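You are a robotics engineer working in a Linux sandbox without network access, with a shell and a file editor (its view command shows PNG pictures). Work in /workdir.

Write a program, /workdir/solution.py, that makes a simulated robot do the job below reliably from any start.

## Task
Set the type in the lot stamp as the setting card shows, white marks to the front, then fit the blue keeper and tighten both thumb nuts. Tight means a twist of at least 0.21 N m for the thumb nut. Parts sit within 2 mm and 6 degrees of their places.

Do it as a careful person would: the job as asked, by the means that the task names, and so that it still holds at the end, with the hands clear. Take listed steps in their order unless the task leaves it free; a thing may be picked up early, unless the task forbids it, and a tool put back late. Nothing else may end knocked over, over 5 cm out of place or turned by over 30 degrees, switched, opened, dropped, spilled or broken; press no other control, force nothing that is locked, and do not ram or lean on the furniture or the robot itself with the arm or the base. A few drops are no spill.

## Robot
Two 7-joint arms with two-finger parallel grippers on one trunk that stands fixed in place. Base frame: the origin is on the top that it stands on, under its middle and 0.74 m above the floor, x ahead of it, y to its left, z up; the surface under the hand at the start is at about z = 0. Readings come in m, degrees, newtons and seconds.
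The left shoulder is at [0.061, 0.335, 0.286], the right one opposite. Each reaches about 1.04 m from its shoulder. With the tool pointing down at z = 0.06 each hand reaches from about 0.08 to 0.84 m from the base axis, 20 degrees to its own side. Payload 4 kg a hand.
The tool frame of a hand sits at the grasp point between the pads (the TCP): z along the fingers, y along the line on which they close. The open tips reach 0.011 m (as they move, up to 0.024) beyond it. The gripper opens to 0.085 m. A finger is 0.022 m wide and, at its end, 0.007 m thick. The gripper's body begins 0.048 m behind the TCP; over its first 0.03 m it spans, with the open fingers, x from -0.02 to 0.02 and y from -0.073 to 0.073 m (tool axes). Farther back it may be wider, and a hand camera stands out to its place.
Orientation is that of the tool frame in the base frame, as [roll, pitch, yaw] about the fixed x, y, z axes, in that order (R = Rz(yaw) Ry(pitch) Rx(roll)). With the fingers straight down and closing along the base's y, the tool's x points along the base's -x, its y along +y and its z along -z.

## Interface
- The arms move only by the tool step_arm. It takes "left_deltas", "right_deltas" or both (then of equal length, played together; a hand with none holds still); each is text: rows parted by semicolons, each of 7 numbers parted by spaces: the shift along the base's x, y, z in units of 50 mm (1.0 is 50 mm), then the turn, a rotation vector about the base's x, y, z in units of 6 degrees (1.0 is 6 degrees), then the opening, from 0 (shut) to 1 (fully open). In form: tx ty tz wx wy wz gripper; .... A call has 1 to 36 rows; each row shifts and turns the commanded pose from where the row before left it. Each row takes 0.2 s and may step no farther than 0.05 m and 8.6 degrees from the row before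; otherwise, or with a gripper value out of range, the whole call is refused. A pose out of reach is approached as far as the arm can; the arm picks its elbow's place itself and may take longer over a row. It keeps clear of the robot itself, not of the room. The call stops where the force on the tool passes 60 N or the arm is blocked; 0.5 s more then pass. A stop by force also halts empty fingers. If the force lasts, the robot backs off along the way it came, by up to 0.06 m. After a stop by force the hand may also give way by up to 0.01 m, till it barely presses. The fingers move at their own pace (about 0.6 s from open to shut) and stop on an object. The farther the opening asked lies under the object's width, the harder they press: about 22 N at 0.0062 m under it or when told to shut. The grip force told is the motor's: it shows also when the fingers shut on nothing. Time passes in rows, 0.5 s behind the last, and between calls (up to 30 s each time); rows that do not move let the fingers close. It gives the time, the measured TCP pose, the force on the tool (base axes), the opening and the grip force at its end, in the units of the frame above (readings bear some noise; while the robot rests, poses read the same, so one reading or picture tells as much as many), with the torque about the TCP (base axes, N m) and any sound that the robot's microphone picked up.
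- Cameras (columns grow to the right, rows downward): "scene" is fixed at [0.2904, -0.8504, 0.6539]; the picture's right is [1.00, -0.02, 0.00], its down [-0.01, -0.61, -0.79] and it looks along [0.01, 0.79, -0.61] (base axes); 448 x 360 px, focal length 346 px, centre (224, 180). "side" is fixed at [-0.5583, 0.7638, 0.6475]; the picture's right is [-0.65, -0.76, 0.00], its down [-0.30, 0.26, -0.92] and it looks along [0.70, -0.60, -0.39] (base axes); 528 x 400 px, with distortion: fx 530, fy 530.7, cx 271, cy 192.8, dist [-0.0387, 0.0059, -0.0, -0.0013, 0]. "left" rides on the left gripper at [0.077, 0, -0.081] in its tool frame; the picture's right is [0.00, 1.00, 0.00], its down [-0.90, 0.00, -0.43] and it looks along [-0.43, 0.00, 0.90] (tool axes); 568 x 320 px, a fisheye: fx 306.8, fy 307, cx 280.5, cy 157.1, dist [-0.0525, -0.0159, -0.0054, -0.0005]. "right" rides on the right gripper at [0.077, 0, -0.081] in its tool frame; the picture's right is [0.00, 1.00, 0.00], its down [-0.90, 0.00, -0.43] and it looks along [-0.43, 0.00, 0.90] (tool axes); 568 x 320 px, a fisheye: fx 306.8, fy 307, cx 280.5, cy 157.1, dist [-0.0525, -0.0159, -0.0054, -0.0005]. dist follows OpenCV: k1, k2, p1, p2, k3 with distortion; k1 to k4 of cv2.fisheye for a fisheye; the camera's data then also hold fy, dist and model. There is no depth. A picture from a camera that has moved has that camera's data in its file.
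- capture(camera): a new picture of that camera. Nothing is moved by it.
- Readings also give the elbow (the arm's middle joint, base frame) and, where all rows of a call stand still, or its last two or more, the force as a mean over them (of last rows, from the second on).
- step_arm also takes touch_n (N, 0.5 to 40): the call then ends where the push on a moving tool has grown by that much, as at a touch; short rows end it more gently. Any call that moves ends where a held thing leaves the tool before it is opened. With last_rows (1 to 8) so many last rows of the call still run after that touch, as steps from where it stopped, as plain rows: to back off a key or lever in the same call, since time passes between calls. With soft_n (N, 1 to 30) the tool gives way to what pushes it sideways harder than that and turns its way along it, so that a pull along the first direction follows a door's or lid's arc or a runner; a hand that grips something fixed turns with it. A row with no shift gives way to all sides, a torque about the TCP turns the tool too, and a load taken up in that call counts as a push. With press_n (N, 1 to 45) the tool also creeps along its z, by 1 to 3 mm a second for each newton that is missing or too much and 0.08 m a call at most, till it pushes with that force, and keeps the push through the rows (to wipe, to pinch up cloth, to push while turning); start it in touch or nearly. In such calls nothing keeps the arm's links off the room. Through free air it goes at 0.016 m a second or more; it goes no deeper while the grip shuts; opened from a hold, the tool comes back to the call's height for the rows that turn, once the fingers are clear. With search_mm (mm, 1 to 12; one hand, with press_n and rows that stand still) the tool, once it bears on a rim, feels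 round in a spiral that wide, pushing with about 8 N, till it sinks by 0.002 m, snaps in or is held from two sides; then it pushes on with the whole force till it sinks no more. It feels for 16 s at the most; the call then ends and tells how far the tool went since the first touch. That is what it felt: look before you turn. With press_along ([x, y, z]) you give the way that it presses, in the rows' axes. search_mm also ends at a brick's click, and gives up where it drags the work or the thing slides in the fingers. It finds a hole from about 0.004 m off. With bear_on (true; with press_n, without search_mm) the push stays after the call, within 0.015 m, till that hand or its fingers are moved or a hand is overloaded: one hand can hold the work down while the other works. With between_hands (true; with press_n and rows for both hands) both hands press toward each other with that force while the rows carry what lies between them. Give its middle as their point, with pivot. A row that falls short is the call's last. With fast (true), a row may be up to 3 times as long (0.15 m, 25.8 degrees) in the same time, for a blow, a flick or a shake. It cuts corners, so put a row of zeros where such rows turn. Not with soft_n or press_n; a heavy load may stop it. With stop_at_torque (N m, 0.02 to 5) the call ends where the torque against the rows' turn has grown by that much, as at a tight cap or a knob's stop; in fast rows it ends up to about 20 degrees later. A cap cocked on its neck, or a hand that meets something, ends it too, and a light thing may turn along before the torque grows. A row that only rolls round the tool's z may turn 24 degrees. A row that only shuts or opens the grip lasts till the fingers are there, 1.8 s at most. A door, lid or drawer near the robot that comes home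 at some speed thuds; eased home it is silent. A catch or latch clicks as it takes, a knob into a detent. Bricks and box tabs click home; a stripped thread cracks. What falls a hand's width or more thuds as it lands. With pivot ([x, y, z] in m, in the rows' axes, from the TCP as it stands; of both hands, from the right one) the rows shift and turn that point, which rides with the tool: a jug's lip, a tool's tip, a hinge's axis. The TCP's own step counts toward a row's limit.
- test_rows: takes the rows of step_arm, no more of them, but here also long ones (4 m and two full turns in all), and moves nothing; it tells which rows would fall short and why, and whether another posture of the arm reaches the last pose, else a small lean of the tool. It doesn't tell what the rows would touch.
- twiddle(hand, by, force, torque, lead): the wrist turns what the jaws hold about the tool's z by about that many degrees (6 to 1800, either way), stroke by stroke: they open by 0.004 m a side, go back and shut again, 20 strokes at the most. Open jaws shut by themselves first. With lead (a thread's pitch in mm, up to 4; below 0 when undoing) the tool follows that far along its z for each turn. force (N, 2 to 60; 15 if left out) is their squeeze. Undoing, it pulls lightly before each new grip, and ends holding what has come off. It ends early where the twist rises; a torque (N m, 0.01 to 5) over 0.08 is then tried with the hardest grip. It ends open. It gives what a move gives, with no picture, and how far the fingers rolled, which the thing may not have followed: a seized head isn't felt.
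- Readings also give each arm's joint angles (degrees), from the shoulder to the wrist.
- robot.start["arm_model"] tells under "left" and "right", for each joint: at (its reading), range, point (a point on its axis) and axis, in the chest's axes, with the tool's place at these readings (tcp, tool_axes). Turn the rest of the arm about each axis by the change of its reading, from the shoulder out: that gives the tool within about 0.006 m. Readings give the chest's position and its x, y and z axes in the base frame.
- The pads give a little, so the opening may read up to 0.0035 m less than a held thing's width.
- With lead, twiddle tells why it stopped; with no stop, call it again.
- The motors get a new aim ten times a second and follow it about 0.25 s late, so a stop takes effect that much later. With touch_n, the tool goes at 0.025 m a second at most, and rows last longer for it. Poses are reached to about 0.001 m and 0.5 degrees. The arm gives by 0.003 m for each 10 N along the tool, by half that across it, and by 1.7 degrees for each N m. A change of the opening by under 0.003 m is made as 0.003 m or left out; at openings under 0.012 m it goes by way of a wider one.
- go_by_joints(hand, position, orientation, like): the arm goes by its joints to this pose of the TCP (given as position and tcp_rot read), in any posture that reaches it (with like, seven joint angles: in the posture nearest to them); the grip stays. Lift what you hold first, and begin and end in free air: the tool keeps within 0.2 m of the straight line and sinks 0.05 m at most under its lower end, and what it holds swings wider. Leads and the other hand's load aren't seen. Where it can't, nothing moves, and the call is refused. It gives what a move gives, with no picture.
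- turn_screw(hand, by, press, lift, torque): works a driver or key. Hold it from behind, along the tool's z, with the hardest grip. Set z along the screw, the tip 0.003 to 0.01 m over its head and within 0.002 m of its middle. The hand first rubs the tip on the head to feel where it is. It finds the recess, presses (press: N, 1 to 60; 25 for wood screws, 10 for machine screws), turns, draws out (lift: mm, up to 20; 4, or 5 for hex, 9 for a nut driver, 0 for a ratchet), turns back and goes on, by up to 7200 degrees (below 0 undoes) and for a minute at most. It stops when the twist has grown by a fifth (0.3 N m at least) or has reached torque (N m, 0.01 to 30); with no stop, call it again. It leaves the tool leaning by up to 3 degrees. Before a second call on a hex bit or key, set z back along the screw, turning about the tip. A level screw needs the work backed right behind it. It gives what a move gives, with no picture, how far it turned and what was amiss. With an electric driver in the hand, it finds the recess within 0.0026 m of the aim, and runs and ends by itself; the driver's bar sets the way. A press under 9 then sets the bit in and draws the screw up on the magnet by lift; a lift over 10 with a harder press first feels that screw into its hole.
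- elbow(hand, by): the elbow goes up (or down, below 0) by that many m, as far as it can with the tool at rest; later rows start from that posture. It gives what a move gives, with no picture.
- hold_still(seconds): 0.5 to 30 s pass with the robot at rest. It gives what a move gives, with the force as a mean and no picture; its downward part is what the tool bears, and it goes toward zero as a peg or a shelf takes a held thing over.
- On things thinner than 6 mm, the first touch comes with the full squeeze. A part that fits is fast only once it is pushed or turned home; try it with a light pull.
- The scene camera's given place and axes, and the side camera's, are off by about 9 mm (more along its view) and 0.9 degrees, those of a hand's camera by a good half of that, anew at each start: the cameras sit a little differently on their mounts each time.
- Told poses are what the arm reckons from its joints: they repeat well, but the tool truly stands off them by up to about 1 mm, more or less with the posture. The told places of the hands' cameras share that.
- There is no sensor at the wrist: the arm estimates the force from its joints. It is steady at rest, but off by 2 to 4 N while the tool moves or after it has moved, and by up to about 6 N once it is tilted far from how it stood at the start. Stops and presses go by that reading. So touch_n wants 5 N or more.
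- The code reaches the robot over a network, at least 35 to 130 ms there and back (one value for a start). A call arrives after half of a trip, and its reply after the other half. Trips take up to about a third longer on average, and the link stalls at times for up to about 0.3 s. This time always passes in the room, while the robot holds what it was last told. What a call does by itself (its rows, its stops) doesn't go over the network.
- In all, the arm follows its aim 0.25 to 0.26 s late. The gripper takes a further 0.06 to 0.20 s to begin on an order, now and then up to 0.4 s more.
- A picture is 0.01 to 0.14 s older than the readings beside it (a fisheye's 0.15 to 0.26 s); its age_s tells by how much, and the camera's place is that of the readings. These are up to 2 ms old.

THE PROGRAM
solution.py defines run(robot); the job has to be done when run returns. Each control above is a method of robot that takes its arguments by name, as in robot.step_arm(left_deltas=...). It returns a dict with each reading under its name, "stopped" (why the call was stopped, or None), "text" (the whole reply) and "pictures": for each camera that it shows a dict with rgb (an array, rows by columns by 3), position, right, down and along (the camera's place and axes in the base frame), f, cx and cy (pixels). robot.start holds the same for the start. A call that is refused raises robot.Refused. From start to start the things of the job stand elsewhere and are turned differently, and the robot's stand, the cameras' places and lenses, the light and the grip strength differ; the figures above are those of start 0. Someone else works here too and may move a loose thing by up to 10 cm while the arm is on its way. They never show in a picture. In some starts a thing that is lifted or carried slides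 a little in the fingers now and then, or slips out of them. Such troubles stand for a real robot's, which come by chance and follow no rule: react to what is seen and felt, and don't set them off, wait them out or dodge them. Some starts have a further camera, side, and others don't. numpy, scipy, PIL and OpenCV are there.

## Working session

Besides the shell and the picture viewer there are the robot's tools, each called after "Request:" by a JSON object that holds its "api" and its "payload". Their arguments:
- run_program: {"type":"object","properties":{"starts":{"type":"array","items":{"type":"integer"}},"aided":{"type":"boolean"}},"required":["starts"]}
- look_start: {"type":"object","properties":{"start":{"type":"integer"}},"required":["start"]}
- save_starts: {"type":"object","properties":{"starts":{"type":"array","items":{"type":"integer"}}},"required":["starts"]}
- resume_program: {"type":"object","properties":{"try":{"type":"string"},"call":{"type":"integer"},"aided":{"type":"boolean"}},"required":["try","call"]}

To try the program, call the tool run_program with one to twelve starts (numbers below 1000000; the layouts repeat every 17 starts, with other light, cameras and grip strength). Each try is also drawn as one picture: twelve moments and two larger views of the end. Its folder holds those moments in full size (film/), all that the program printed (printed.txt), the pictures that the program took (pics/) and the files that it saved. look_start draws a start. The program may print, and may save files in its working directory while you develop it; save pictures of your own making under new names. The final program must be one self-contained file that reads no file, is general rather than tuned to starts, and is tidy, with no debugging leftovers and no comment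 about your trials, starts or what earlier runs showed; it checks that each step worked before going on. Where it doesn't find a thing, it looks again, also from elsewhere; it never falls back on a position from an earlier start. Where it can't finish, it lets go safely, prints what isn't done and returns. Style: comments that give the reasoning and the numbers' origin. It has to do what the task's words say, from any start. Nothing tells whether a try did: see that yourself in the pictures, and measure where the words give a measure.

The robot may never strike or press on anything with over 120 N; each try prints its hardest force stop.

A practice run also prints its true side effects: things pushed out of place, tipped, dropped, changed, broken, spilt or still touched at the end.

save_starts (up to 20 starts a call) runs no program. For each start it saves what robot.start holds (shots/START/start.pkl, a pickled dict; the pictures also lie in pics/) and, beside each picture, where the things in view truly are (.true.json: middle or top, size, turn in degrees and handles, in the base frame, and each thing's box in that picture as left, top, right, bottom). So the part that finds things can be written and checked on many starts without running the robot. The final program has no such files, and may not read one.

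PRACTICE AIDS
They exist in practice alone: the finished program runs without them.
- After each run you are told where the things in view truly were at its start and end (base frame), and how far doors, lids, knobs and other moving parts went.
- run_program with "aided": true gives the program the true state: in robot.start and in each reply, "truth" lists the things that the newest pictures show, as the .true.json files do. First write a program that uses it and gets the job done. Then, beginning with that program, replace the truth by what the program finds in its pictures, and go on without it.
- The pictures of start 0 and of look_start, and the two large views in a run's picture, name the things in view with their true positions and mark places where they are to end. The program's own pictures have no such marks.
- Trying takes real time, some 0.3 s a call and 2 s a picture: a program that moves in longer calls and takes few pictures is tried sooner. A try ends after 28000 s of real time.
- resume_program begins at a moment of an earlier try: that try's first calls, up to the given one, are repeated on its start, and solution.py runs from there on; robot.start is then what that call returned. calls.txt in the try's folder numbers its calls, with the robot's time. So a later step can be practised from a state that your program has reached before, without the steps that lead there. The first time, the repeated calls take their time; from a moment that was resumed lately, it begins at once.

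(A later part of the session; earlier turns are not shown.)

```bash
cd /workdir && cat src/70_job.py; cat drops.py data.py ed.py build.sh; cat dev/trace.py dev/log.py dev/drops.py
```

```text
# --------------------------------------------------------------------------
# Taking and setting parts
# --------------------------------------------------------------------------

TOUCH = 6.0     # N; the force reading drifts by up to 4 N on the move
HOME = 10.0     # N with which a part is pushed to the end of its way
LEAD = 0.00125  # of the studs' M8 thread
TIGHT = 0.35    # N m: well over the 0.21 asked for, and under the 0.45 at which the pads slip

# A part's final frame in the chase's, and the heights at which its underside meets the rim
# of its seat and at which it comes to rest there; a nut has its thread still to go from that.
Seat = collections.namedtuple("Seat", "name frame rim rest")
SEATS = ([Seat(f"pocket {number}", shift(x, 0, POCKET_FLOOR), CHASE_TOP, POCKET_FLOOR)
          for number, x in enumerate(POCKETS, 1)]
         + [Seat("the keeper", shift(z=BOSS_TOP), STUD_TOP, BOSS_TOP)]
         + [Seat(f"the {side} thumb nut", shift(x, 0, BOSS_TOP + KEEPER_THICK), STUD_TOP, 0.062)
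            for side, x in zip(("left", "right"), STUDS)])


def nearby(room, point, but=None):
    return [thing for thing in room.obstacles if thing is not but and thing.distance(point) < 0.15]


def confirm(room, part, views, reaches, spread=loose(0.003, 0.003, yaw=4)):
    """Fit a resting part anew, in views from close by; tells whether it is still there."""
    others = nearby(room, part.middle, part)
    frame, support = fit(part.shape, part.frame, views, spread, reaches, others, pose(part.middle))
    if support < 0.4 or likeness(part, frame, views, others) < 0.52:
        return False
    part.frame = frame
    return True


def fit_chase(room, frame, view, reaches, others=()):
    """The chase's frame by a view, and its support. Once the row is full its pockets mislead."""
    shape = CHASE if len(room.fitted) < len(POCKETS) else FULL_CHASE
    moved = [Thing(part.shape, frame @ local) for part, local in room.fitted.items()]
    return fit(shape, levelled(frame), [view], loose(0.003, 0.003, yaw=1.5), reaches,
               [*moved, *others])


def locate_chase(room):
    """From a picture that has both its ends, which is given back."""
    for distance in (0.24, 0.44):
        point = carry(room.chase.frame, (0, 0, CHASE_TOP))
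        view = observe(room, point, distance, (FRONT, BACK), (-15, 0, 15))
        if view is None:
            continue
        guesses = chase_guesses(room, [view])
        guesses += [fit(CHASE_OUTLINE, frame, [view], loose(0.01, 0.01, yaw=3), (10, 6))[0]
                    for frame in guesses]
        frame, support = max((fit_chase(room, guess, view, (3, 2, 1.5)) for guess in guesses),
                             key=lambda result: result[1])
        if support > 0.5:
            room.move_chase(frame)
            if distance < 0.3:
                return view
    if apart(room.chase.frame, pose(point)) > 0.04:
        return locate_chase(room)
    raise Trouble("cannot find the chase again")


def turn_right_way(room, piece):
    """Find which side of a standing piece of type is its front; tells whether it is the piece."""
    views = []
    for way in (0, 180):
        side = heading(inverse(room.chase.frame) @ piece.frame) + FRONT + way
        views += filter(None, [observe(room, piece.middle, 0.2, (side, side + 40, side - 40),
                                       (-25, -12, 0))])
    scores = [resemblance(piece.glyph, piece.frame @ turn(Z, way), views) for way in (0, 180)]
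    piece.frame = piece.frame @ turn(Z, 180 * np.argmax(scores))
    return max(scores) > 0.5


def relocate(room, part):
    """Find a part that has been moved or dropped, searching outward from where it last was."""
    room.things = [thing for thing in room.things if thing is not part]
    room.overview, last, tried = [], part.middle * (1, 1, 0), []
    look_down(room, last)
    if part.shape is KEEPER:
        part.frame = find_keeper(room)
        room.things.append(part)
        return
    colour = COLOURS[part.shape]

    def finder(views):
        # Steel, paper and shadows are as grey as type, so there all known things are left out.
        known = [t for t in room.things if colour == GREY or COLOURS.get(t.shape) == colour]
        for point in sorted(sightings(room, views, colour, known), key=lambda p: norm(p - last)):
            if any(norm(point - other) < 0.015 for other in tried):
                continue
            tried.append(point)
            thing, _ = study(room, (part.shape,), point, colour)
            if thing and all(norm(thing.middle - other.middle) > 0.01 for other in known):
                part.frame = thing.frame
                room.things.append(part)
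                if part.shape is not TYPE or lean(part.frame) > 10 or turn_right_way(room, part):
                    return True
                room.things.remove(part)
        return False

    search(room, f"the {part.name} again", finder, STATIONS)


def take(move):
    """Grip the part and lift it clear."""
    arm, part, (grasp, width) = move.arm, move.part, move.grasp
    room, pads = arm.room, [(x, 0, tip_reach(width)) for x in (-PAD_HALF, PAD_HALF)]
    arm.grip = width + SLACK
    arm.travel(overhead(move.pick), [move.pick])
    if not confirm(room, part, [arm.look()], (6, 4, 2.5, 1.5)):
        raise Trouble(f"the {part.name} is not in its place")
    pick = part.frame @ grasp
    top = carry(part.frame, part.shape.corners)[:, 2].max()
    arm.go([drawn_back(pick, top - carry(pick, pads)[:, 2].min() + 0.006)])
    if arm.feel([pick], TOUCH, 0.003):
        raise Trouble(f"the fingers met something at the {part.name}")
    if not confirm(room, part, [arm.look()], (3, 2, 1.5)):
        raise Trouble(f"the {part.name} is not between the fingers")
    seen = inverse(arm.tool) @ part.frame
    arm.set_grip(0.0)
    # The pads' give makes the opening read up to 3.5 mm short.
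    if not -0.0035 < arm.opening - width < 0.0015:
        raise Trouble(f"the fingers did not close on the {part.name}")
    # The jaws centre the part and square it to themselves; the rest stays as it was.
    offset, spin = difference(inverse(grasp), seen)
    arm.load, arm.hold = part, advance(inverse(grasp), offset * (1, 0, 1), spin * (0, 1, 0))
    arm.load_width = arm.opening
    room.things.remove(part)
    arm.go([drawn_back(arm.aim, 0.015)], stride=0.004)
    check_grip(arm)
    arm.go([overhead(pick)], stride=0.015)
    check_grip(arm)


def check_grip(arm):
    # The nut's knurl alone makes a difference of 1.2 mm.
    if abs(arm.opening - arm.load_width) > 0.0015:
        raise Trouble(f"the {arm.load.name} has slipped")


def sight(arm, chase_too=True):
    """Measure the chase and the held part in one picture, which takes out the arm's own error."""
    room, part, view = arm.room, arm.load, arm.look()
    check_grip(arm)
    part.frame = view.tool @ arm.hold
    if chase_too:
        chase, support = fit_chase(room, room.chase.frame, view, (3, 2, 1.5), [part])
        if support < 0.4:
            raise Trouble("the chase is not in its place")
        room.move_chase(chase)
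    pivot = view.tool @ shift(z=tip_reach(arm.opening) - 0.005)
    frame, _ = fit(part.shape, part.frame, [view], loose(0.001, 0.0005, 0, 0, 0.5, 0.5),
                   (3, 2, 1.5), [room.chase, *room.fitted], pivot)
    arm.hold = inverse(view.tool) @ frame
    if likeness(part, frame, [view], [room.chase, *room.fitted]) < 0.45:
        raise Trouble(f"the {part.name} has shifted in the fingers")


def wiggle(arm, radius):
    """Press lightly while going out to a small circle, twice round it and back in."""
    count = np.arange(25)
    size = np.minimum(1, np.minimum(count / 8, (24 - count) / 3))
    angle = count * np.pi / 4
    # The hand also turns to and fro, by what moves the keeper's holes half that far.
    path = np.column_stack([np.cos(angle), np.sin(angle), np.zeros((25, 3)),
                            np.sin(0.6 * angle) / (2 * STUDS[1])]) * radius * size[:, None]
    arm.play([*np.diff(path, axis=0), *np.zeros((4, 6))], press_n=8, press_along=[0, 0, -1])


def insert(move, seat):
    """Bring the held part down into its seat."""
    arm, part, room = move.arm, move.part, move.arm.room
    final = inverse(room.chase.frame) @ move.goal

    def target(level):
        return room.chase.frame @ at_height(final, level) @ inverse(arm.hold)

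    def is_in():
        return (arm.tool @ arm.hold)[2, 3] - room.chase.frame[2, 3] < (seat.rim + seat.rest) / 2

    arm.travel(overhead(move.place), [move.place])
    # Under the keeper too little of the chase shows; it was measured just before.
    sight(arm, part.shape is not KEEPER)
    for radius in (0.0014, 0.0028):
        arm.go([target(seat.rim + 0.004)], stride=0.01)
        sight(arm, part.shape in (TYPE, SPACER))
        arm.feel([target(seat.rim + 0.002), target(seat.rest - 0.005)], HOME)
        if not is_in():
            wiggle(arm, radius)
            if is_in():
                arm.feel([shift(z=-0.012) @ arm.tool], HOME)
        check_grip(arm)
        if is_in():
            return
    raise Trouble(f"the {part.name} does not go into its place")


def release(arm):
    """Open the jaws and draw them up off the part."""
    part, arm.load = arm.load, None
    part.frame = arm.tool @ arm.hold
    arm.room.things.append(part)
    arm.set_grip(min(arm.load_width + SLACK + 0.002, FULL_OPENING))
    arm.go([drawn_back(arm.aim, 0.03)], stride=0.008)


def stand(arm, goal):
    """Stand the held part on the bench by feel, since it may have slid in the fingers."""
    part, place = arm.load, goal @ inverse(arm.hold)
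    arm.travel(overhead(place), [place])
    arm.go([drawn_back(place, 0.025)], stride=0.015)
    arm.feel([drawn_back(place, -0.004)], TOUCH)
    release(arm)
    part.frame = goal


def tighten(arm, nut):
    """Run the nut down its stud and make it tight; the open hand ends round it."""
    room = arm.room
    home = room.chase.frame[2, 3] + BOSS_TOP + KEEPER_THICK
    grasp = setting_grasps(NUT)[0].tool
    nut.frame, arm.load = arm.tool @ arm.hold, None
    room.things.append(nut)
    firm = 0
    for _ in range(10):
        # The hand follows the lead even if the pads slip, so it is sent little too far.
        turns = max(nut.frame[2, 3] - home, 0) / LEAD
        reply = arm.call("twiddle", by=min(360 * turns + 240, 900) if not firm else 45,
                         lead=1000 * LEAD, torque=TIGHT if firm else TIGHT - 0.05)
        arm.grip = arm.opening
        if not confirm(room, nut, [arm.look()], (8, 5, 3, 1.5), loose(0.0003, 0.0003, 0.005)):
            raise Trouble("the nut has come off its stud")
        if nut.frame[2, 3] > home + 0.0015:
            if reply["stopped"]:
                raise Trouble("the nut binds before it is down")
        elif reply["stopped"] or firm:
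            firm += 1
            if firm == 3:
                return
        if not firm:
            arm.go([pointing_down((nut.frame @ grasp)[:3, 3], arm.aim)], stride=0.003)
    raise Trouble("the nut does not get tight")


def free_hand(arm):
    """After a step has failed: put down what the hand still holds, and get clear."""
    room, part = arm.room, arm.load
    if part is not None:
        part.frame = arm.tool @ arm.hold
        if arm.opening < 0.006:
            arm.load = None
        elif move_is_low(arm):
            arm.feel([drawn_back(arm.aim, -0.02)], TOUCH)
            release(arm)
        else:
            arm.go([overhead(arm.aim)], stride=0.01, strict=False)
            grasp = Grasp(inverse(arm.hold), arm.opening)
            part.frame = arm.tool @ arm.hold
            moves = (move for spot in free_spots(room, part)[:5] for move in workable(
                [Move(arm, part, grasp, spot @ turn(Z, side)) for side in (0, 90, 180, 270)]))
            move = next(moves, None)
            if move is None:
                raise Trouble(f"there is no place to put the {part.name} down")
            stand(arm, move.goal)
    elif arm.grip == 0:
        arm.set_grip(min(arm.opening + SLACK, FULL_OPENING))
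    arm.go([overhead(arm.aim)], stride=0.01, strict=False)


def move_is_low(arm):
    """Whether the held part has barely left the place that it was taken from."""
    return apart(arm.tool @ arm.hold, arm.taken_from) < 0.02


def next_move(room, part, seat):
    """The best move towards its seat for a part, and whether it leads straight there."""
    move = next(direct_moves(room, part, room.chase.frame @ seat.frame), None)
    detour = None if move else next(detours(room, part), None)
    if not (move or detour):
        raise Trouble(f"there is no way to take the {part.name}")
    return move or detour, move is not None


def in_place(room, part, frame):
    """Whether a new picture shows the part at frame; if so that is noted."""
    view = observe(room, carry(frame, part.shape.middle), 0.2,
                   (FRONT,) if part.shape is KEEPER else (RIGHT, FRONT, LEFT, BACK), (0, 15, -15))
    last, part.frame = part.frame, frame
    if view is not None and confirm(room, part, [view], (6, 4, 2.5, 1.5)):
        if part not in room.things:
            room.things.append(part)
        return True
    part.frame = last
    return False


def install(room, part, seat):
    """Get a part into its seat, by way of the bench if it needs a new grasp."""
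    for _ in range(8):
        if part.shape is KEEPER:
            locate_chase(room)
            if not in_place(room, part, part.frame):
                relocate(room, part)
                continue
        move, direct = next_move(room, part, seat)
        arm, origin = move.arm, part.frame
        try:
            calibrate_camera(room, arm)
            arm.taken_from = origin
            take(move)
            if not direct:
                stand(arm, move.goal)
                continue
            final = inverse(room.chase.frame) @ move.goal
            insert(move, seat)
            if part.shape is NUT:
                tighten(arm, part)
                arm.go([drawn_back(arm.aim, 0.03)], stride=0.008)
            else:
                release(arm)
            part.frame = room.chase.frame @ final
            if confirm(room, part, [arm.look()], (3, 2, 1.5), loose(0.0005, 0.0005, yaw=0.5)):
                room.fitted[part] = final
                return
            raise Trouble(f"the {part.name} is not in its seat")
        except Trouble as trouble:
            print(f"Trying again for {seat.name}: {trouble}.")
        free_hand(arm)
        goal = room.chase.frame @ seat.frame
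        if part.shape is not NUT and apart(part.frame, goal) < 0.09 and in_place(room, part, goal):
            room.fitted[part] = seat.frame
            return
        if not any(in_place(room, part, frame) for frame in (part.frame, origin)):
            relocate(room, part)
    raise Trouble(f"the {part.name} could not be fitted")


def check_row(room, view):
    """Every piece must show its sign and its white mark the right way round."""
    for part, seat in zip(room.fitted, SEATS):
        right, wrong = (likeness(part, room.chase.frame @ seat.frame @ turn(Z, way), [view],
                                 [room.chase]) for way in (0, 180))
        if right < max(0.4, wrong - 0.1):
            raise Trouble(f"{seat.name} does not show what the card asks for")


def run(robot):
    room = Room(robot)
    try:
        parts = survey(room)
        # A camera is best calibrated while the chase is still empty.
        for part, seat in zip(parts, SEATS):
            calibrate_camera(room, next_move(room, part, seat)[0].arm)
        for part, seat in zip(parts, SEATS):
            if part.shape is KEEPER:
                check_row(room, locate_chase(room))
            install(room, part, seat)
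        print("The stamp is set, the keeper is on and both nuts are tight.")
    except Trouble as trouble:
        left = ", ".join(seat.name for seat in SEATS[len(room.fitted):])
        print(f"Stopped, because {trouble}. Not done: {left}.")
    for arm in room.arms:
        try:
            free_hand(arm)
        except Trouble as trouble:
            print(f"The {arm.name} hand is not clear: {trouble}.")
import pickle,sol
from data import *
def load(run):
    room,V=views('runs/'+run); f=open(f'runs/{run}/drops.pkl','rb'); out=[]
    while True:
        try: kind,t,calls,things,mounts=pickle.load(f)
        except EOFError: break
        out.append((getattr(sol,kind),t,[at(V,c-0) for c in calls],[Thing(getattr(sol,n),F,n) for n,F in things]))
    for a,m in zip(room.arms,mounts): a.mount_error=m; a.mount_doubt=.0012
    for v in V: v.clear=v.clear_pixels()
    return room,out
if __name__=='__main__':
    ims=[]
    for run in ('028_start0','028_start2'):
        room,D=load(run)
        for shape,t,W,things in D:
            for v in W[1:3]: ims.append(crop(v,draw(v,[],2),t['centre'],45,2))
    montage(ims,'m.png',10,.95)
import lg,lay,numpy as np,cv2
from sol import *
class R: 
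    class Refused(Exception): pass
def views(d):
    L=lg.load(d); r=R(); r.start=L[0][2]; room=Room(r); out=[]; arms={a.name:a for a in room.arms}; T={}
    for i,(n,k,rep) in enumerate(L):
        if n=='tag':
            if k['tag']: out[-1].tag=k['tag']
            continue
        if isinstance(rep,str): continue
        if n=='capture':
            a=arms[k['camera']]; v=View(rep['pictures'][a.name],a,a.opening); v.tag='first'; v.truth=rep.get('truth'); v.call=i; out.append(v)
        elif n!='test_rows': room.readings.update(rep)
    return room,out
def montage(ims,out,cols,sc=1,flip=True):
    ims=[cv2.resize(np.ascontiguousarray(np.clip(i,0,255).astype(np.uint8)[::(-1 if flip else 1),::(-1 if flip else 1)]),None,fx=sc,fy=sc,interpolation=cv2.INTER_CUBIC) for i in ims]
    ims=[np.dstack([i]*3) if i.ndim==2 else i for i in ims]
    H=max(i.shape[0] for i in ims);W=max(i.shape[1] for i in ims); ims=[np.pad(i,((0,H-i.shape[0]),(0,W-i.shape[1]),(0,0))) for i in ims]
    while len(ims)%cols: ims.append(ims[0]*0)
    cv2.imwrite(out,np.vstack([np.hstack(ims[i:i+cols]) for i in range(0,len(ims),cols)])[...,::-1])
def draw(v,things,sc=3,col=(255,0,255),img=None):
    im=cv2.resize(v.rgb,None,fx=sc,fy=sc,interpolation=cv2.INTER_CUBIC) if img is None else img
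    for t in things:
        P=carry(t.frame,t.shape.points); P=P[~t.hides(v.eye,P,-.0001)]
        for p in v.project(P): cv2.circle(im,tuple(int(x) for x in np.round((p+.5)*sc-.5)),1,col,-1)
    return im
def crop(v,im,P,half,sc=3):
    c=np.round((v.project(np.array(P,float))+.5)*sc).astype(int); h=half*sc; im=np.pad(im,((h,h),(h,h),(0,0))); c=np.clip(c,0,[568*sc,320*sc])
    return im[c[1]:c[1]+2*h,c[0]:c[0]+2*h]
def calibrated(n,run='010',show=False):
    room,V=views(f'runs/{run}_start{n}'); T=lay.truths(n); C=lay.chase_of(T)
    a=[v for v in V if v.tag=='cal'][0].arm; W=[v for v in V if v.arm is a and v.tag in('cal','survey')]
    F,sup=calibrate(a,C,W); a.mount_doubt=.002
    if show: print(n,a.name,len(W),'sup %.2f'%sup,'chase',(inverse(C)@F)[:3,3].round(4)*1000,round(heading(inverse(C)@F),2),'mount',(a.mount_error[:3,3]*1000).round(1),np.degrees(difference(np.eye(4),a.mount_error)[1]).round(2))
    room.chase=Thing(CHASE,F); return room,V,T,F
def cal(run):
    """views of a full-job run with the cameras calibrated on the true chase"""
    room,V=views('runs/'+run); n=int(run.split('start')[1])%17; T=lay.truths(n); C=lay.chase_of(T); F=C
    for a in room.arms[::1 if n!=10 else -1]:
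        P=carry(C,(0,0,.03)); W=[v for v in V if v.arm is a and v.opening>.08 and v.call<260 and v.sees(carry(C,[(x,0,.03) for x in(-.1,0,.1)])).sum()>=2 and norm(v.eye-P)<.48][:8]
        if len(W)>=3:
            F,sup=calibrate(a,C,W,[]); a.mount_doubt=.0012
            for v in V:
                if v.arm is a: v.clear=v.clear_pixels()
    room.chase=Thing(CHASE,F); return room,V,F
def at(V,c): return min(V,key=lambda v:abs(v.call-c))
def sub(path,a,b,n=1):
    s=open(path).read(); assert s.count(a)>=1,(path,a); open(path,'w').write(s.replace(a,b) if n==0 else s.replace(a,b,n))
def cut(path,a,b,new):
    s=open(path).read(); i=s.index(a); j=len(s) if b is None else s.index(b,i+1); open(path,'w').write(s[:i]+new+s[j:])
G,V,A,R,S,P,J=['src/'+x+'.py' for x in('10_geometry','20_vision','30_arm','40_room','50_survey','60_grasp','70_job')]
#!/bin/bash
cd /workdir; cat src/*.py > solution.py
if [ -n "$1" ]; then cat dev/log.py "$@" >> solution.py; fi
cat src/*.py > sol.py
python3 -c "import ast;ast.parse(open('solution.py').read())"

import time as _time
_R=[None]
def _t(): return '%6.1f #%d'%(_R[0].readings['time'],_R[0].robot.n)
def _c(F):
    F=inverse(_R[0].chase.frame)@F; return '(%.1f %.1f %.1f|%.1f %.1f)'%(*(F[:3,3]*1000),heading(F),lean(F))
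def _six(F): return '(%.1f %.1f %.1f|%.1f %.1f %.1f)'%(*(F[:3,3]*1000),*np.degrees(difference(np.eye(4),F)[1]))
def _nm(s): return [k for k,v in globals().items() if v is s and k.isupper()][0]
_F=open('trace.txt','w')
def _p(*a): print(*a,file=_F,flush=True)
_print=print
def print(*a,**k):
    _print(*a,**k)
    if 'file' not in k and _R[0]: _p(_t(),'>>>',*a)
def _wrap(name,show,owner=None):
    f=getattr(owner,name) if owner else globals()[name]
    def g(*a,**k):
        try: r=f(*a,**k)
        except Trouble as e: _p(_t(),name,'TROUBLE',e); raise
        s=show(r,*a,**k)
        if s is not None: _p(_t(),name,s)
        return r
    if owner: setattr(owner,name,g)
    else: globals()[name]=g
_L={}
def _keep(key,i=None):
    def show(r,*a,**k): _L.setdefault(key,[]).append(r if i is None else r[i]); del _L[key][:-4]
    return show
def _last(key): v=_L.pop(key,[]); return key+' '+' '.join('%.2f'%x for x in v)
_wrap('fit',_keep('sup',1)); _wrap('likeness',_keep('like'))
_wrap('find_chase',lambda r,room:(room.chase.frame[:2,3].round(3),round(heading(room.chase.frame))))
_wrap('calibrate',lambda r,arm,c,v,o:'%s n=%d sup %.2f %s'%(arm.name,len(v),r[1],(arm.mount_error[:3,3]*1000).round(1)))
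_wrap('recognise',lambda r,sh,p,l,v,*a:(_L.clear(),'%s n=%d %.2f %s'%(_nm(r[0].shape),len(v),r[1],_c(r[0].frame)))[1])
_wrap('look_down',lambda r,room,p,*a:carry(inverse(room.chase.frame),p).round(2))
_wrap('find_keeper',lambda r,*a:_c(r))
_wrap('confirm',lambda r,room,p,*a:'%s %s %s %s'%(r,_c(p.frame),_last('sup'),_last('like')))
_wrap('sight',lambda r,arm,*a:'%s hold %s %s %s chase %s'%(_c(arm.tool@arm.hold),_six(DOWN@arm.hold),_last('sup'),_last('like'),(*(_R[0].chase.frame[:2,3]*1000).round(1).tolist(),round(float(heading(_R[0].chase.frame)),2))))
_wrap('locate_chase',lambda r,room:'%s %s'%(_last('sup'),(*(_R[0].chase.frame[:2,3]*1000).round(1).tolist(),round(float(heading(_R[0].chase.frame)),2))))
_wrap('next_move',lambda r,room,part,seat:'== %s %s %s %d/%d %s'%(seat.name,part.name,r[0].arm.name,round(slant(r[0].pick)),round(slant(r[0].place)),'' if r[1] else 'DETOUR') if _R[0].fitted or seat is SEATS[0] or not r[1] or r[0].arm is not room.worker else None)
_wrap('insert',lambda r,move,seat:'%s F %s'%(_c(move.arm.tool@move.arm.hold),move.arm.reading('force')))
_wrap('wiggle',lambda r,arm,R:'%s %s'%(R,_c(arm.tool@arm.hold)))
for _n in('take','stand','tighten','free_hand','relocate','install','check_row','turn_right_way'): _wrap(_n,lambda r,*a,_n=_n,**k:None if _n in('take','install') else r or '')
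_wrap('call',lambda r,arm,c,**k:'%s %s %s %s'%(arm.name,c,(k['by'],k['torque'],r.get('fingers rolled'),arm.reading('position')) if c=='twiddle' else '',r['stopped'] or ''),Arm)
_lsa=linear_sum_assignment
def linear_sum_assignment(S,maximize):
    a,b=_lsa(S,maximize=maximize); tot=S[a,b].sum(); m=[]
    for i,j in zip(a,b):
        S2=S.copy(); S2[i,j]=-9; x,y=_lsa(S2,maximize=True); m.append(tot-S2[x,y].sum())
    _p(_t(),'scores',S[a,b].round(2),'margins',np.round(m,2)); return a,b
_Room=Room
def Room(robot):
    _R[0]=_Room(_Log(robot)); return _R[0]
def _seat_name(p):
    x,y=carry(inverse(_R[0].chase.frame),p.frame[:3,3])[:2]
    try: return ('KPR??'[round((x-.216)/.042)] if x>0 else ('12345' if y<-.03 else '7CFGJ')[round((x+.384)/.042)])
    except IndexError: return '?'
_wrap('survey',lambda r,room:''.join('_' if p.shape is SPACER else _seat_name(p)+('' if p.frame[:3,0]@room.chase.frame[:3,0]>0 else '!') for p in r[:12]))


import pickle as _pickle
REPLAY=None
class _Log:
    def __init__(s, robot):
        s._r=robot; s.start=robot.start; s.Refused=robot.Refused; s.f=open('log.pkl','wb'); s.n=0; s.old=[]
        if REPLAY:
            f=open('/workdir/runs/%s/log.pkl'%REPLAY[0],'rb'); s.start=_pickle.load(f)[2]; n=0
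            while n<REPLAY[1]:
                s.old.append(_pickle.load(f)); n+=not isinstance(s.old[-1][2],str)
        s.truth=s.start.get('truth')
        _pickle.dump(('start',{},s.start),s.f)
    def __getattr__(s,name):
        f=getattr(s._r,name)
        def call(**k):
            try:
                if s.old:
                    n,k,r=s.old.pop(0); assert n==name,('replay',s.n,n,name)
                    if isinstance(r,str): raise s.Refused(r)
                else: r=f(**k)
            except s.Refused as e:
                _pickle.dump((name,k,str(e)),s.f); print('   REFUSED',name,e); raise
            s.n+=1; s.truth=r.get('truth',s.truth)
            _pickle.dump((name,k,r),s.f); s.f.flush(); return r
        return call
def run(robot):
    room=Room(robot); parts=survey(room); rng=np.random.default_rng(int(room.readings['time']*10))
    for part,seat in list(zip(parts,SEATS))[:2]: install(room,part,seat)
    C=room.chase.frame
    spots=[(-.0595,0),(.0085,.003),(.06,-.008),(.1,.004),(-.13,.01),(-.29,-.07),(.33,.03),(-.02,-.03),(-.2,-.02),(.18,.02),(.0,.0)]
    todo=[p for p in parts[2:] if p.shape is not KEEPER]
    todo=[todo[i] for i in (0,1,2,3,4,5,6,7,8,9,10)]
    for part,(x,y) in zip(todo,spots):
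        try:
            goal=C@shift(x+rng.normal()*.002,y+rng.normal()*.002,.02)
            move=next(direct_moves(room,part,C@SEATS[5].frame),None)
            if move is None or not move.arm.calibrated: continue
            arm=move.arm; arm.taken_from=part.frame; take(move)
            T=overhead(goal@inverse(C@SEATS[5].frame)@move.place); arm.travel(T)
            d=np.r_[rng.normal(size=2)*.008,0,0,0,0]; arm.play([d]); arm.grip=arm.opening+.008; arm.play([d]*3); arm.load=None
            room.ask('hold_still',seconds=1)
            room.overview=[]; P=(arm.tool@arm.hold)[:3,3]*(1,1,0); look_down(room,P)
            names=[t for t in room.robot.truth if 'type' in t['name'] and 'chase' not in t['name'] or 'spacer' in t['name'] or 'nut' in t['name']]
            known=[t.middle for t in room.things if t.shape in COLOURS]+_seen
            t=max(names,key=lambda t:min(norm(np.array(t['centre'])-k) for k in known)); P=np.array(t['centre']); _seen.append(P)
            calls=[room.robot.n]
            for side in (RIGHT,FRONT,LEFT,BACK):
                if observe(room,P,.22,(side,),(0,15,-15,35)): calls.append(room.robot.n)
            _p('DROP',_nm(part.shape),t['name'],t['centre'],t['yaw'],t['tilt'],calls,(carry(inverse(C),P)*1000).round())
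            _pickle.dump((_nm(part.shape),t,calls,[(_nm(k.shape),k.frame) for k in room.things+room.walls[1:]],[a.mount_error for a in room.arms]),_D); _D.flush()
        except Trouble as e:
            _p('skip',e); free_hand(move.arm)
_seen=[]; _D=open('drops.pkl','wb')
```

```bash
cd /workdir && ./build.sh dev/trace.py && python3 lay.py | cut -c1-220 | head -40
```

```text
[[-175.0, 175.0], [-126.0, 126.0], [-175.0, 175.0], [2.0, 145.0], [-175.0, 175.0], [-117.0, 117.0], [-175.0, 175.0]] [[-175.0, 175.0], [-126.0, 126.0], [-175.0, 175.0], [2.0, 145.0], [-175.0, 175.0], [-117.0, 117.0], [-1
0 C [ 0.38 -0.03] -90 L (-0.37,-0.31) R (0.30,-0.31) | spa(0.46,-0.01)89 spa(-0.03,-0.11)94 kee(0.11,-0.18)172 nut(0.21,-0.09) nut(0.29,-0.09)
1 C [0.32 0.02] -90 L (-0.32,-0.26) R (0.35,-0.26) | spa(0.49,-0.05)162 spa(0.29,-0.16)34 kee(-0.05,-0.18)162 car(0.12,0.23)179 nut(0.13,-0.14) nut(0.33,-0.09)
2 C [ 0.38 -0.03] -90 L (-0.37,-0.31) R (0.30,-0.31) | spa(0.43,-0.03)173 spa(0.31,0.11)173 kee(-0.04,-0.21)174 car(-0.12,0.19)175 nut(0.12,-0.10) nut(0.21,-0.05)
3 C [ 0.38 -0.03] -90 L (-0.37,-0.31) R (0.30,-0.31) | spa(0.12,-0.09)163 spa(0.13,-0.15)0 kee(-0.03,-0.19)23 car(-0.00,0.18)179 nut(0.24,-0.02) nut(0.35,-0.04)
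4 C [0.32 0.02] -90 L (-0.32,-0.26) R (0.35,-0.26) | spa(0.22,-0.12)165 spa(0.34,-0.12)171 kee(0.11,-0.20)10 car(0.01,0.20)178 nut(0.16,-0.06) nut(0.28,-0.06)
5 C [ 0.38 -0.13] -90 L (-0.47,-0.31) R (0.21,-0.31) | spa(0.32,-0.00)60 spa(0.18,-0.16)122 kee(-0.04,-0.11)13 car(-0.10,0.19)6 nut(0.17,-0.06) nut(0.31,-0.05)
6 C [ 0.38 -0.08] -90 L (-0.42,-0.31) R (0.26,-0.31) | spa(0.00,0.11)40 spa(0.24,-0.02)12 kee(-0.01,-0.13)23 nut(0.17,-0.15) nut(0.27,-0.16)
7 C [ 0.38 -0.03] -90 L (-0.37,-0.31) R (0.30,-0.31) | spa(0.26,-0.16)129 spa(0.14,-0.12)62 kee(-0.03,-0.17)11 nut(0.22,-0.10) nut(0.26,-0.03)
8 C [ 0.38 -0.03] -90 L (-0.37,-0.31) R (0.30,-0.31) | spa(0.41,0.16)0 spa(0.18,-0.01)2 kee(0.03,-0.14)172 nut(0.23,-0.06) nut(0.25,-0.13)
9 C [0.38 0.02] -90 L (-0.32,-0.31) R (0.35,-0.31) | spa(0.01,0.07)23 spa(0.17,-0.09)35 kee(-0.02,-0.17)20 car(0.11,0.24)176 nut(0.21,-0.14) nut(0.29,-0.11)
10 C [0.39 0.14] -135 L (0.09,-0.37) R (0.56,0.10) | spa(0.35,-0.07)4 spa(0.34,-0.03)175 kee(-0.09,-0.26)144 car(0.05,0.20)4 nut(0.17,-0.08) nut(0.23,-0.14)
11 C [ 0.38 -0.13] -90 L (-0.47,-0.31) R (0.21,-0.31) | spa(0.12,-0.11)102 spa(0.18,0.08)62 kee(0.06,-0.12)12 car(-0.03,0.21)178 nut(0.11,-0.20) nut(0.30,-0.17)
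12 C [ 0.32 -0.13] -90 L (-0.47,-0.26) R (0.21,-0.26) | spa(0.23,0.12)60 spa(0.42,-0.04)15 kee(-0.02,-0.16)19 car(-0.01,0.24)177 nut(0.16,-0.18) nut(0.33,-0.11)
13 C [ 0.38 -0.13] -90 L (-0.47,-0.31) R (0.21,-0.31) | spa(0.32,0.19)8 spa(0.23,0.12)110 kee(0.02,-0.21)44 nut(0.16,-0.09) nut(0.35,-0.05)
14 C [ 0.38 -0.03] -90 L (-0.37,-0.31) R (0.30,-0.31) | spa(0.41,-0.14)55 spa(0.04,-0.09)82 kee(-0.09,-0.19)9 nut(0.15,-0.08) nut(0.23,-0.22)
15 C [ 0.38 -0.03] -90 L (-0.37,-0.31) R (0.30,-0.31) | spa(0.23,-0.16)143 spa(0.50,-0.01)75 kee(-0.02,-0.17)7 car(-0.06,0.21)170 nut(0.20,-0.07) nut(0.32,-0.06)
16 C [ 0.38 -0.13] -90 L (-0.47,-0.31) R (0.21,-0.31) | spa(0.26,-0.16)147 spa(0.09,0.06)65 kee(-0.20,-0.25)12 car(0.07,0.22)2 nut(0.14,-0.07) nut(0.34,-0.08)
```

Request:
{"api": "run_program", "payload": {"starts": [5,6,7,8]}}

```text
start 5: the program ran to its end; ended at 1238 s after 576 calls; force stops 0; side effects: none; picture: runs/029_start5/film.png
truly, at the start (base frame, m): letter p type middle [0.405, -0.388, 0.027], turned -90.0 degrees; figure seven type middle [0.405, 0.254, 0.027], turned -90.0 degrees; brass spacer middle [0.371, -0.448, 0.017], turned -30.0 degrees; figure two type middle [0.295, 0.212, 0.027], turned -90.0 degrees; figure five type middle [0.295, 0.086, 0.027], turned -90.0 degrees; figure four type middle [0.295, 0.128, 0.027], turned -90.0 degrees; figure three type middle [0.295, 0.17, 0.027], turned -90.0 degrees; brass spacer middle [0.214, -0.314, 0.017], turned -148.0 degrees; letter g type middle [0.405, 0.128, 0.027], turned -90.0 degrees; letter r type middle [0.405, -0.43, 0.027], turned -90.0 degrees; letter k type middle [0.405, -0.346, 0.027], turned -90.0 degrees; figure one type middle [0.295, 0.254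, 0.027], turned -90.0 degrees; keeper plate middle [0.263, -0.09, 0.004], turned -77.0 degrees; thumb nut middle [0.313, -0.3, 0.008], turned -66.0 degrees; thumb nut middle [0.32, -0.444, 0.008], turned -31.0 degrees; setting card middle [0.564, -0.029, 0.133], turned -84.0 degrees
truly, at the end (base frame, m): letter p type middle [0.375, -0.224, 0.039], turned -90.0 degrees; figure seven type middle [0.375, -0.206, 0.039], turned -90.0 degrees; brass spacer middle [0.375, -0.105, 0.037], turned 90.0 degrees; figure two type middle [0.375, -0.173, 0.039], turned -91.0 degrees; figure five type middle [0.375, -0.156, 0.039], turned -90.0 degrees; figure four type middle [0.375, -0.139, 0.039], turned -90.0 degrees; figure three type middle [0.375, -0.122, 0.039], turned -90.0 degrees; brass spacer middle [0.375, -0.19, 0.037], turned 90.0 degrees; letter g type middle [0.375, -0.088, 0.039], turned -89.0 degrees; letter r type middle [0.375, -0.07, 0.039], turned -90.0 degrees; letter k type middle [0.375, -0.054, 0.039], turned -90.0 degrees; figure one type middle [0.375, -0.036, 0.039], turned -90.0 degrees; keeper plate middle [0.376, -0.13, 0.05], turned 90.0 degrees; thumb nut middle [0.375, -0.252, 0.062], turned 178.0 degrees; thumb nut middle [0.375, -0.008, 0.062], turned -144.0 degrees; type chase middle [0.375, -0.13, 0.033], turned -90.0 degrees
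Trying again for pocket 10: the left arm finds no way to [ 0.217 -0.312  0.125].
Trying again for pocket 10: the left arm did not arrive: it fell short.
The stamp is set, the keeper is on and both nuts are tight.

start 6: the program ran to its end; ended at 1067 s after 751 calls; force stops 0; side effects: none; picture: runs/029_start6/film.png
truly, at the start (base frame, m): letter p type middle [0.405, -0.338, 0.027], turned -90.0 degrees; figure seven type middle [0.405, 0.304, 0.027], turned -90.0 degrees; brass spacer middle [0.482, -0.084, 0.017], turned -50.0 degrees; figure two type middle [0.295, 0.262, 0.027], turned -90.0 degrees; figure five type middle [0.295, 0.136, 0.027], turned -90.0 degrees; figure four type middle [0.295, 0.178, 0.027], turned -90.0 degrees; figure three type middle [0.295, 0.22, 0.027], turned -90.0 degrees; brass spacer middle [0.354, -0.323, 0.017], turned 102.0 degrees; letter g type middle [0.405, 0.178, 0.027], turned -90.0 degrees; letter r type middle [0.405, -0.38, 0.027], turned -90.0 degrees; letter k type middle [0.405, -0.296, 0.027], turned -90.0 degrees; figure one type middle [0.295, 0.304, 0.027], turned -90.0 degrees; keeper plate middle [0.246, -0.075, 0.004], turned -67.0 degrees; thumb nut middle [0.227, -0.249, 0.008], turned -115.0 degrees; thumb nut middle [0.215, -0.355, 0.008], turned -67.0 degrees; letter j type middle [0.405, 0.136, 0.027], turned -90.0 degrees
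truly, at the end (base frame, m): letter p type middle [0.375, -0.173, 0.039], turned -90.0 degrees; figure seven type middle [0.375, -0.157, 0.039], turned -91.0 degrees; brass spacer middle [0.375, -0.055, 0.037], turned 89.0 degrees; figure two type middle [0.375, -0.123, 0.039], turned -91.0 degrees; figure five type middle [0.375, -0.105, 0.039], turned -90.0 degrees; figure four type middle [0.375, -0.088, 0.039], turned -91.0 degrees; figure three type middle [0.375, -0.071, 0.039], turned -90.0 degrees; brass spacer middle [0.375, -0.139, 0.037], turned -91.0 degrees; letter g type middle [0.375, -0.037, 0.039], turned -91.0 degrees; letter r type middle [0.375, -0.021, 0.039], turned -91.0 degrees; letter k type middle [0.375, -0.003, 0.039], turned -91.0 degrees; figure one type middle [0.375, 0.014, 0.039], turned -91.0 degrees; keeper plate middle [0.375, -0.079, 0.05], turned 90.0 degrees; thumb nut middle [0.227, -0.249, 0.008], turned -115.0 degrees; thumb nut middle [0.278, 0.044, 0.008], turned -165.0 degrees; letter j type middle [0.405, 0.136, 0.027], turned -90.0 degrees
Trying again for the left thumb nut: the thumb nut does not go into its place.
Trying again for the left thumb nut: the thumb nut does not go into its place.
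Trying again for the left thumb nut: the thumb nut does not go into its place.
Trying again for the left thumb nut: the thumb nut does not go into its place.
Trying again for the left thumb nut: the thumb nut does not go into its place.
Trying again for the left thumb nut: the thumb nut does not go into its place.
Trying again for the left thumb nut: the thumb nut does not go into its place.
Trying again for the left thumb nut: the thumb nut does not go into its place.
Stopped, because the thumb nut could not be fitted. Not done: the left thumb nut, the right thumb nut.

start 7: the program ran to its end; ended at 591 s after 324 calls; force stops 0; side effects: none; picture: runs/029_start7/film.png
truly, at the start (base frame, m): letter p type middle [0.405, -0.288, 0.027], turned -90.0 degrees; figure seven type middle [0.405, 0.354, 0.027], turned -90.0 degrees; brass spacer middle [0.218, -0.293, 0.017], turned -141.0 degrees; figure two type middle [0.295, 0.312, 0.027], turned -90.0 degrees; figure five type middle [0.295, 0.186, 0.027], turned -90.0 degrees; figure four type middle [0.295, 0.228, 0.027], turned -90.0 degrees; figure three type middle [0.295, 0.27, 0.027], turned -90.0 degrees; brass spacer middle [0.257, -0.175, 0.017], turned -28.0 degrees; letter g type middle [0.405, 0.228, 0.027], turned -90.0 degrees; letter r type middle [0.405, -0.33, 0.027], turned -90.0 degrees; letter k type middle [0.405, -0.246, 0.027], turned -90.0 degrees; figure one type middle [0.295, 0.354, 0.027], turned -90.0 degrees; keeper plate middle [0.205, 0.002, 0.004], turned 101.0 degrees; thumb nut middle [0.279, -0.247, 0.008], turned 124.0 degrees; thumb nut middle [0.341, -0.286, 0.008], turned -63.0 degrees; letter j type middle [0.405, 0.186, 0.027], turned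 -90.0 degrees
truly, at the end (base frame, m): letter p type middle [0.405, -0.288, 0.027], turned -90.0 degrees; figure seven type middle [0.405, 0.354, 0.027], turned -90.0 degrees; brass spacer middle [0.218, -0.293, 0.017], turned -141.0 degrees; figure two type middle [0.295, 0.312, 0.027], turned -90.0 degrees; figure five type middle [0.295, 0.186, 0.027], turned -90.0 degrees; figure four type middle [0.295, 0.228, 0.027], turned -90.0 degrees; figure three type middle [0.295, 0.27, 0.027], turned -90.0 degrees; brass spacer middle [0.257, -0.175, 0.017], turned -28.0 degrees; letter g type middle [0.405, 0.228, 0.027], turned -90.0 degrees; letter r type middle [0.405, -0.33, 0.027], turned -90.0 degrees; letter k type middle [0.405, -0.246, 0.027], turned -90.0 degrees; figure one type middle [0.295, 0.354, 0.027], turned -90.0 degrees; keeper plate middle [0.205, 0.002, 0.004], turned 101.0 degrees; thumb nut middle [0.279, -0.247, 0.008], turned 124.0 degrees; thumb nut middle [0.341, -0.286, 0.008], turned -63.0 degrees
Stopped, because cannot find the spacers and the thumb nuts. Not done: pocket 1, pocket 2, pocket 3, pocket 4, pocket 5, pocket 6, pocket 7, pocket 8, pocket 9, pocket 10, pocket 11, pocket 12, the keeper, the left thumb nut, the right thumb nut.

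start 8: the program ran to its end; ended at 1205 s after 535 calls; force stops 0; side effects: none; picture: runs/029_start8/film.png
truly, at the start (base frame, m): letter p type middle [0.405, -0.288, 0.027], turned -90.0 degrees; figure seven type middle [0.405, 0.354, 0.027], turned -90.0 degrees; brass spacer middle [0.534, -0.437, 0.017], turned -90.0 degrees; figure two type middle [0.295, 0.312, 0.027], turned -90.0 degrees; figure five type middle [0.295, 0.186, 0.027], turned -90.0 degrees; figure four type middle [0.295, 0.228, 0.027], turned -90.0 degrees; figure three type middle [0.295, 0.27, 0.027], turned -90.0 degrees; brass spacer middle [0.368, -0.213, 0.017], turned 92.0 degrees; letter g type middle [0.405, 0.228, 0.027], turned -90.0 degrees; letter r type middle [0.405, -0.33, 0.027], turned -90.0 degrees; letter k type middle [0.405, -0.246, 0.027], turned -90.0 degrees; figure one type middle [0.295, 0.354, 0.027], turned -90.0 degrees; keeper plate middle [0.24, -0.065, 0.004], turned -98.0 degrees; thumb nut middle [0.311, -0.262, 0.008], turned -87.0 degrees; thumb nut middle [0.242, -0.276, 0.008], turned -39.0 degrees; letter j type middle [0.405, 0.186, 0.027], turned -90.0 degrees
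truly, at the end (base frame, m): letter p type middle [0.375, -0.123, 0.039], turned -90.0 degrees; figure seven type middle [0.375, -0.107, 0.039], turned -90.0 degrees; brass spacer middle [0.375, -0.09, 0.037], turned 90.0 degrees; figure two type middle [0.375, -0.073, 0.039], turned -90.0 degrees; figure five type middle [0.375, -0.056, 0.039], turned -90.0 degrees; figure four type middle [0.375, -0.039, 0.039], turned -90.0 degrees; figure three type middle [0.375, -0.022, 0.039], turned -90.0 degrees; brass spacer middle [0.375, -0.004, 0.037], turned -89.0 degrees; letter g type middle [0.375, 0.012, 0.039], turned -89.0 degrees; letter r type middle [0.375, 0.03, 0.039], turned -90.0 degrees; letter k type middle [0.375, 0.046, 0.039], turned -89.0 degrees; figure one type middle [0.375, 0.063, 0.039], turned -90.0 degrees; keeper plate middle [0.376, -0.03, 0.05], turned 90.0 degrees; thumb nut middle [0.375, 0.092, 0.062], turned 153.0 degrees; thumb nut middle [0.375, -0.152, 0.062], turned -159.0 degrees; type chase middle [0.375, -0.03, 0.033], turned -90.0 degrees
The stamp is set, the keeper is on and both nuts are tight.
```

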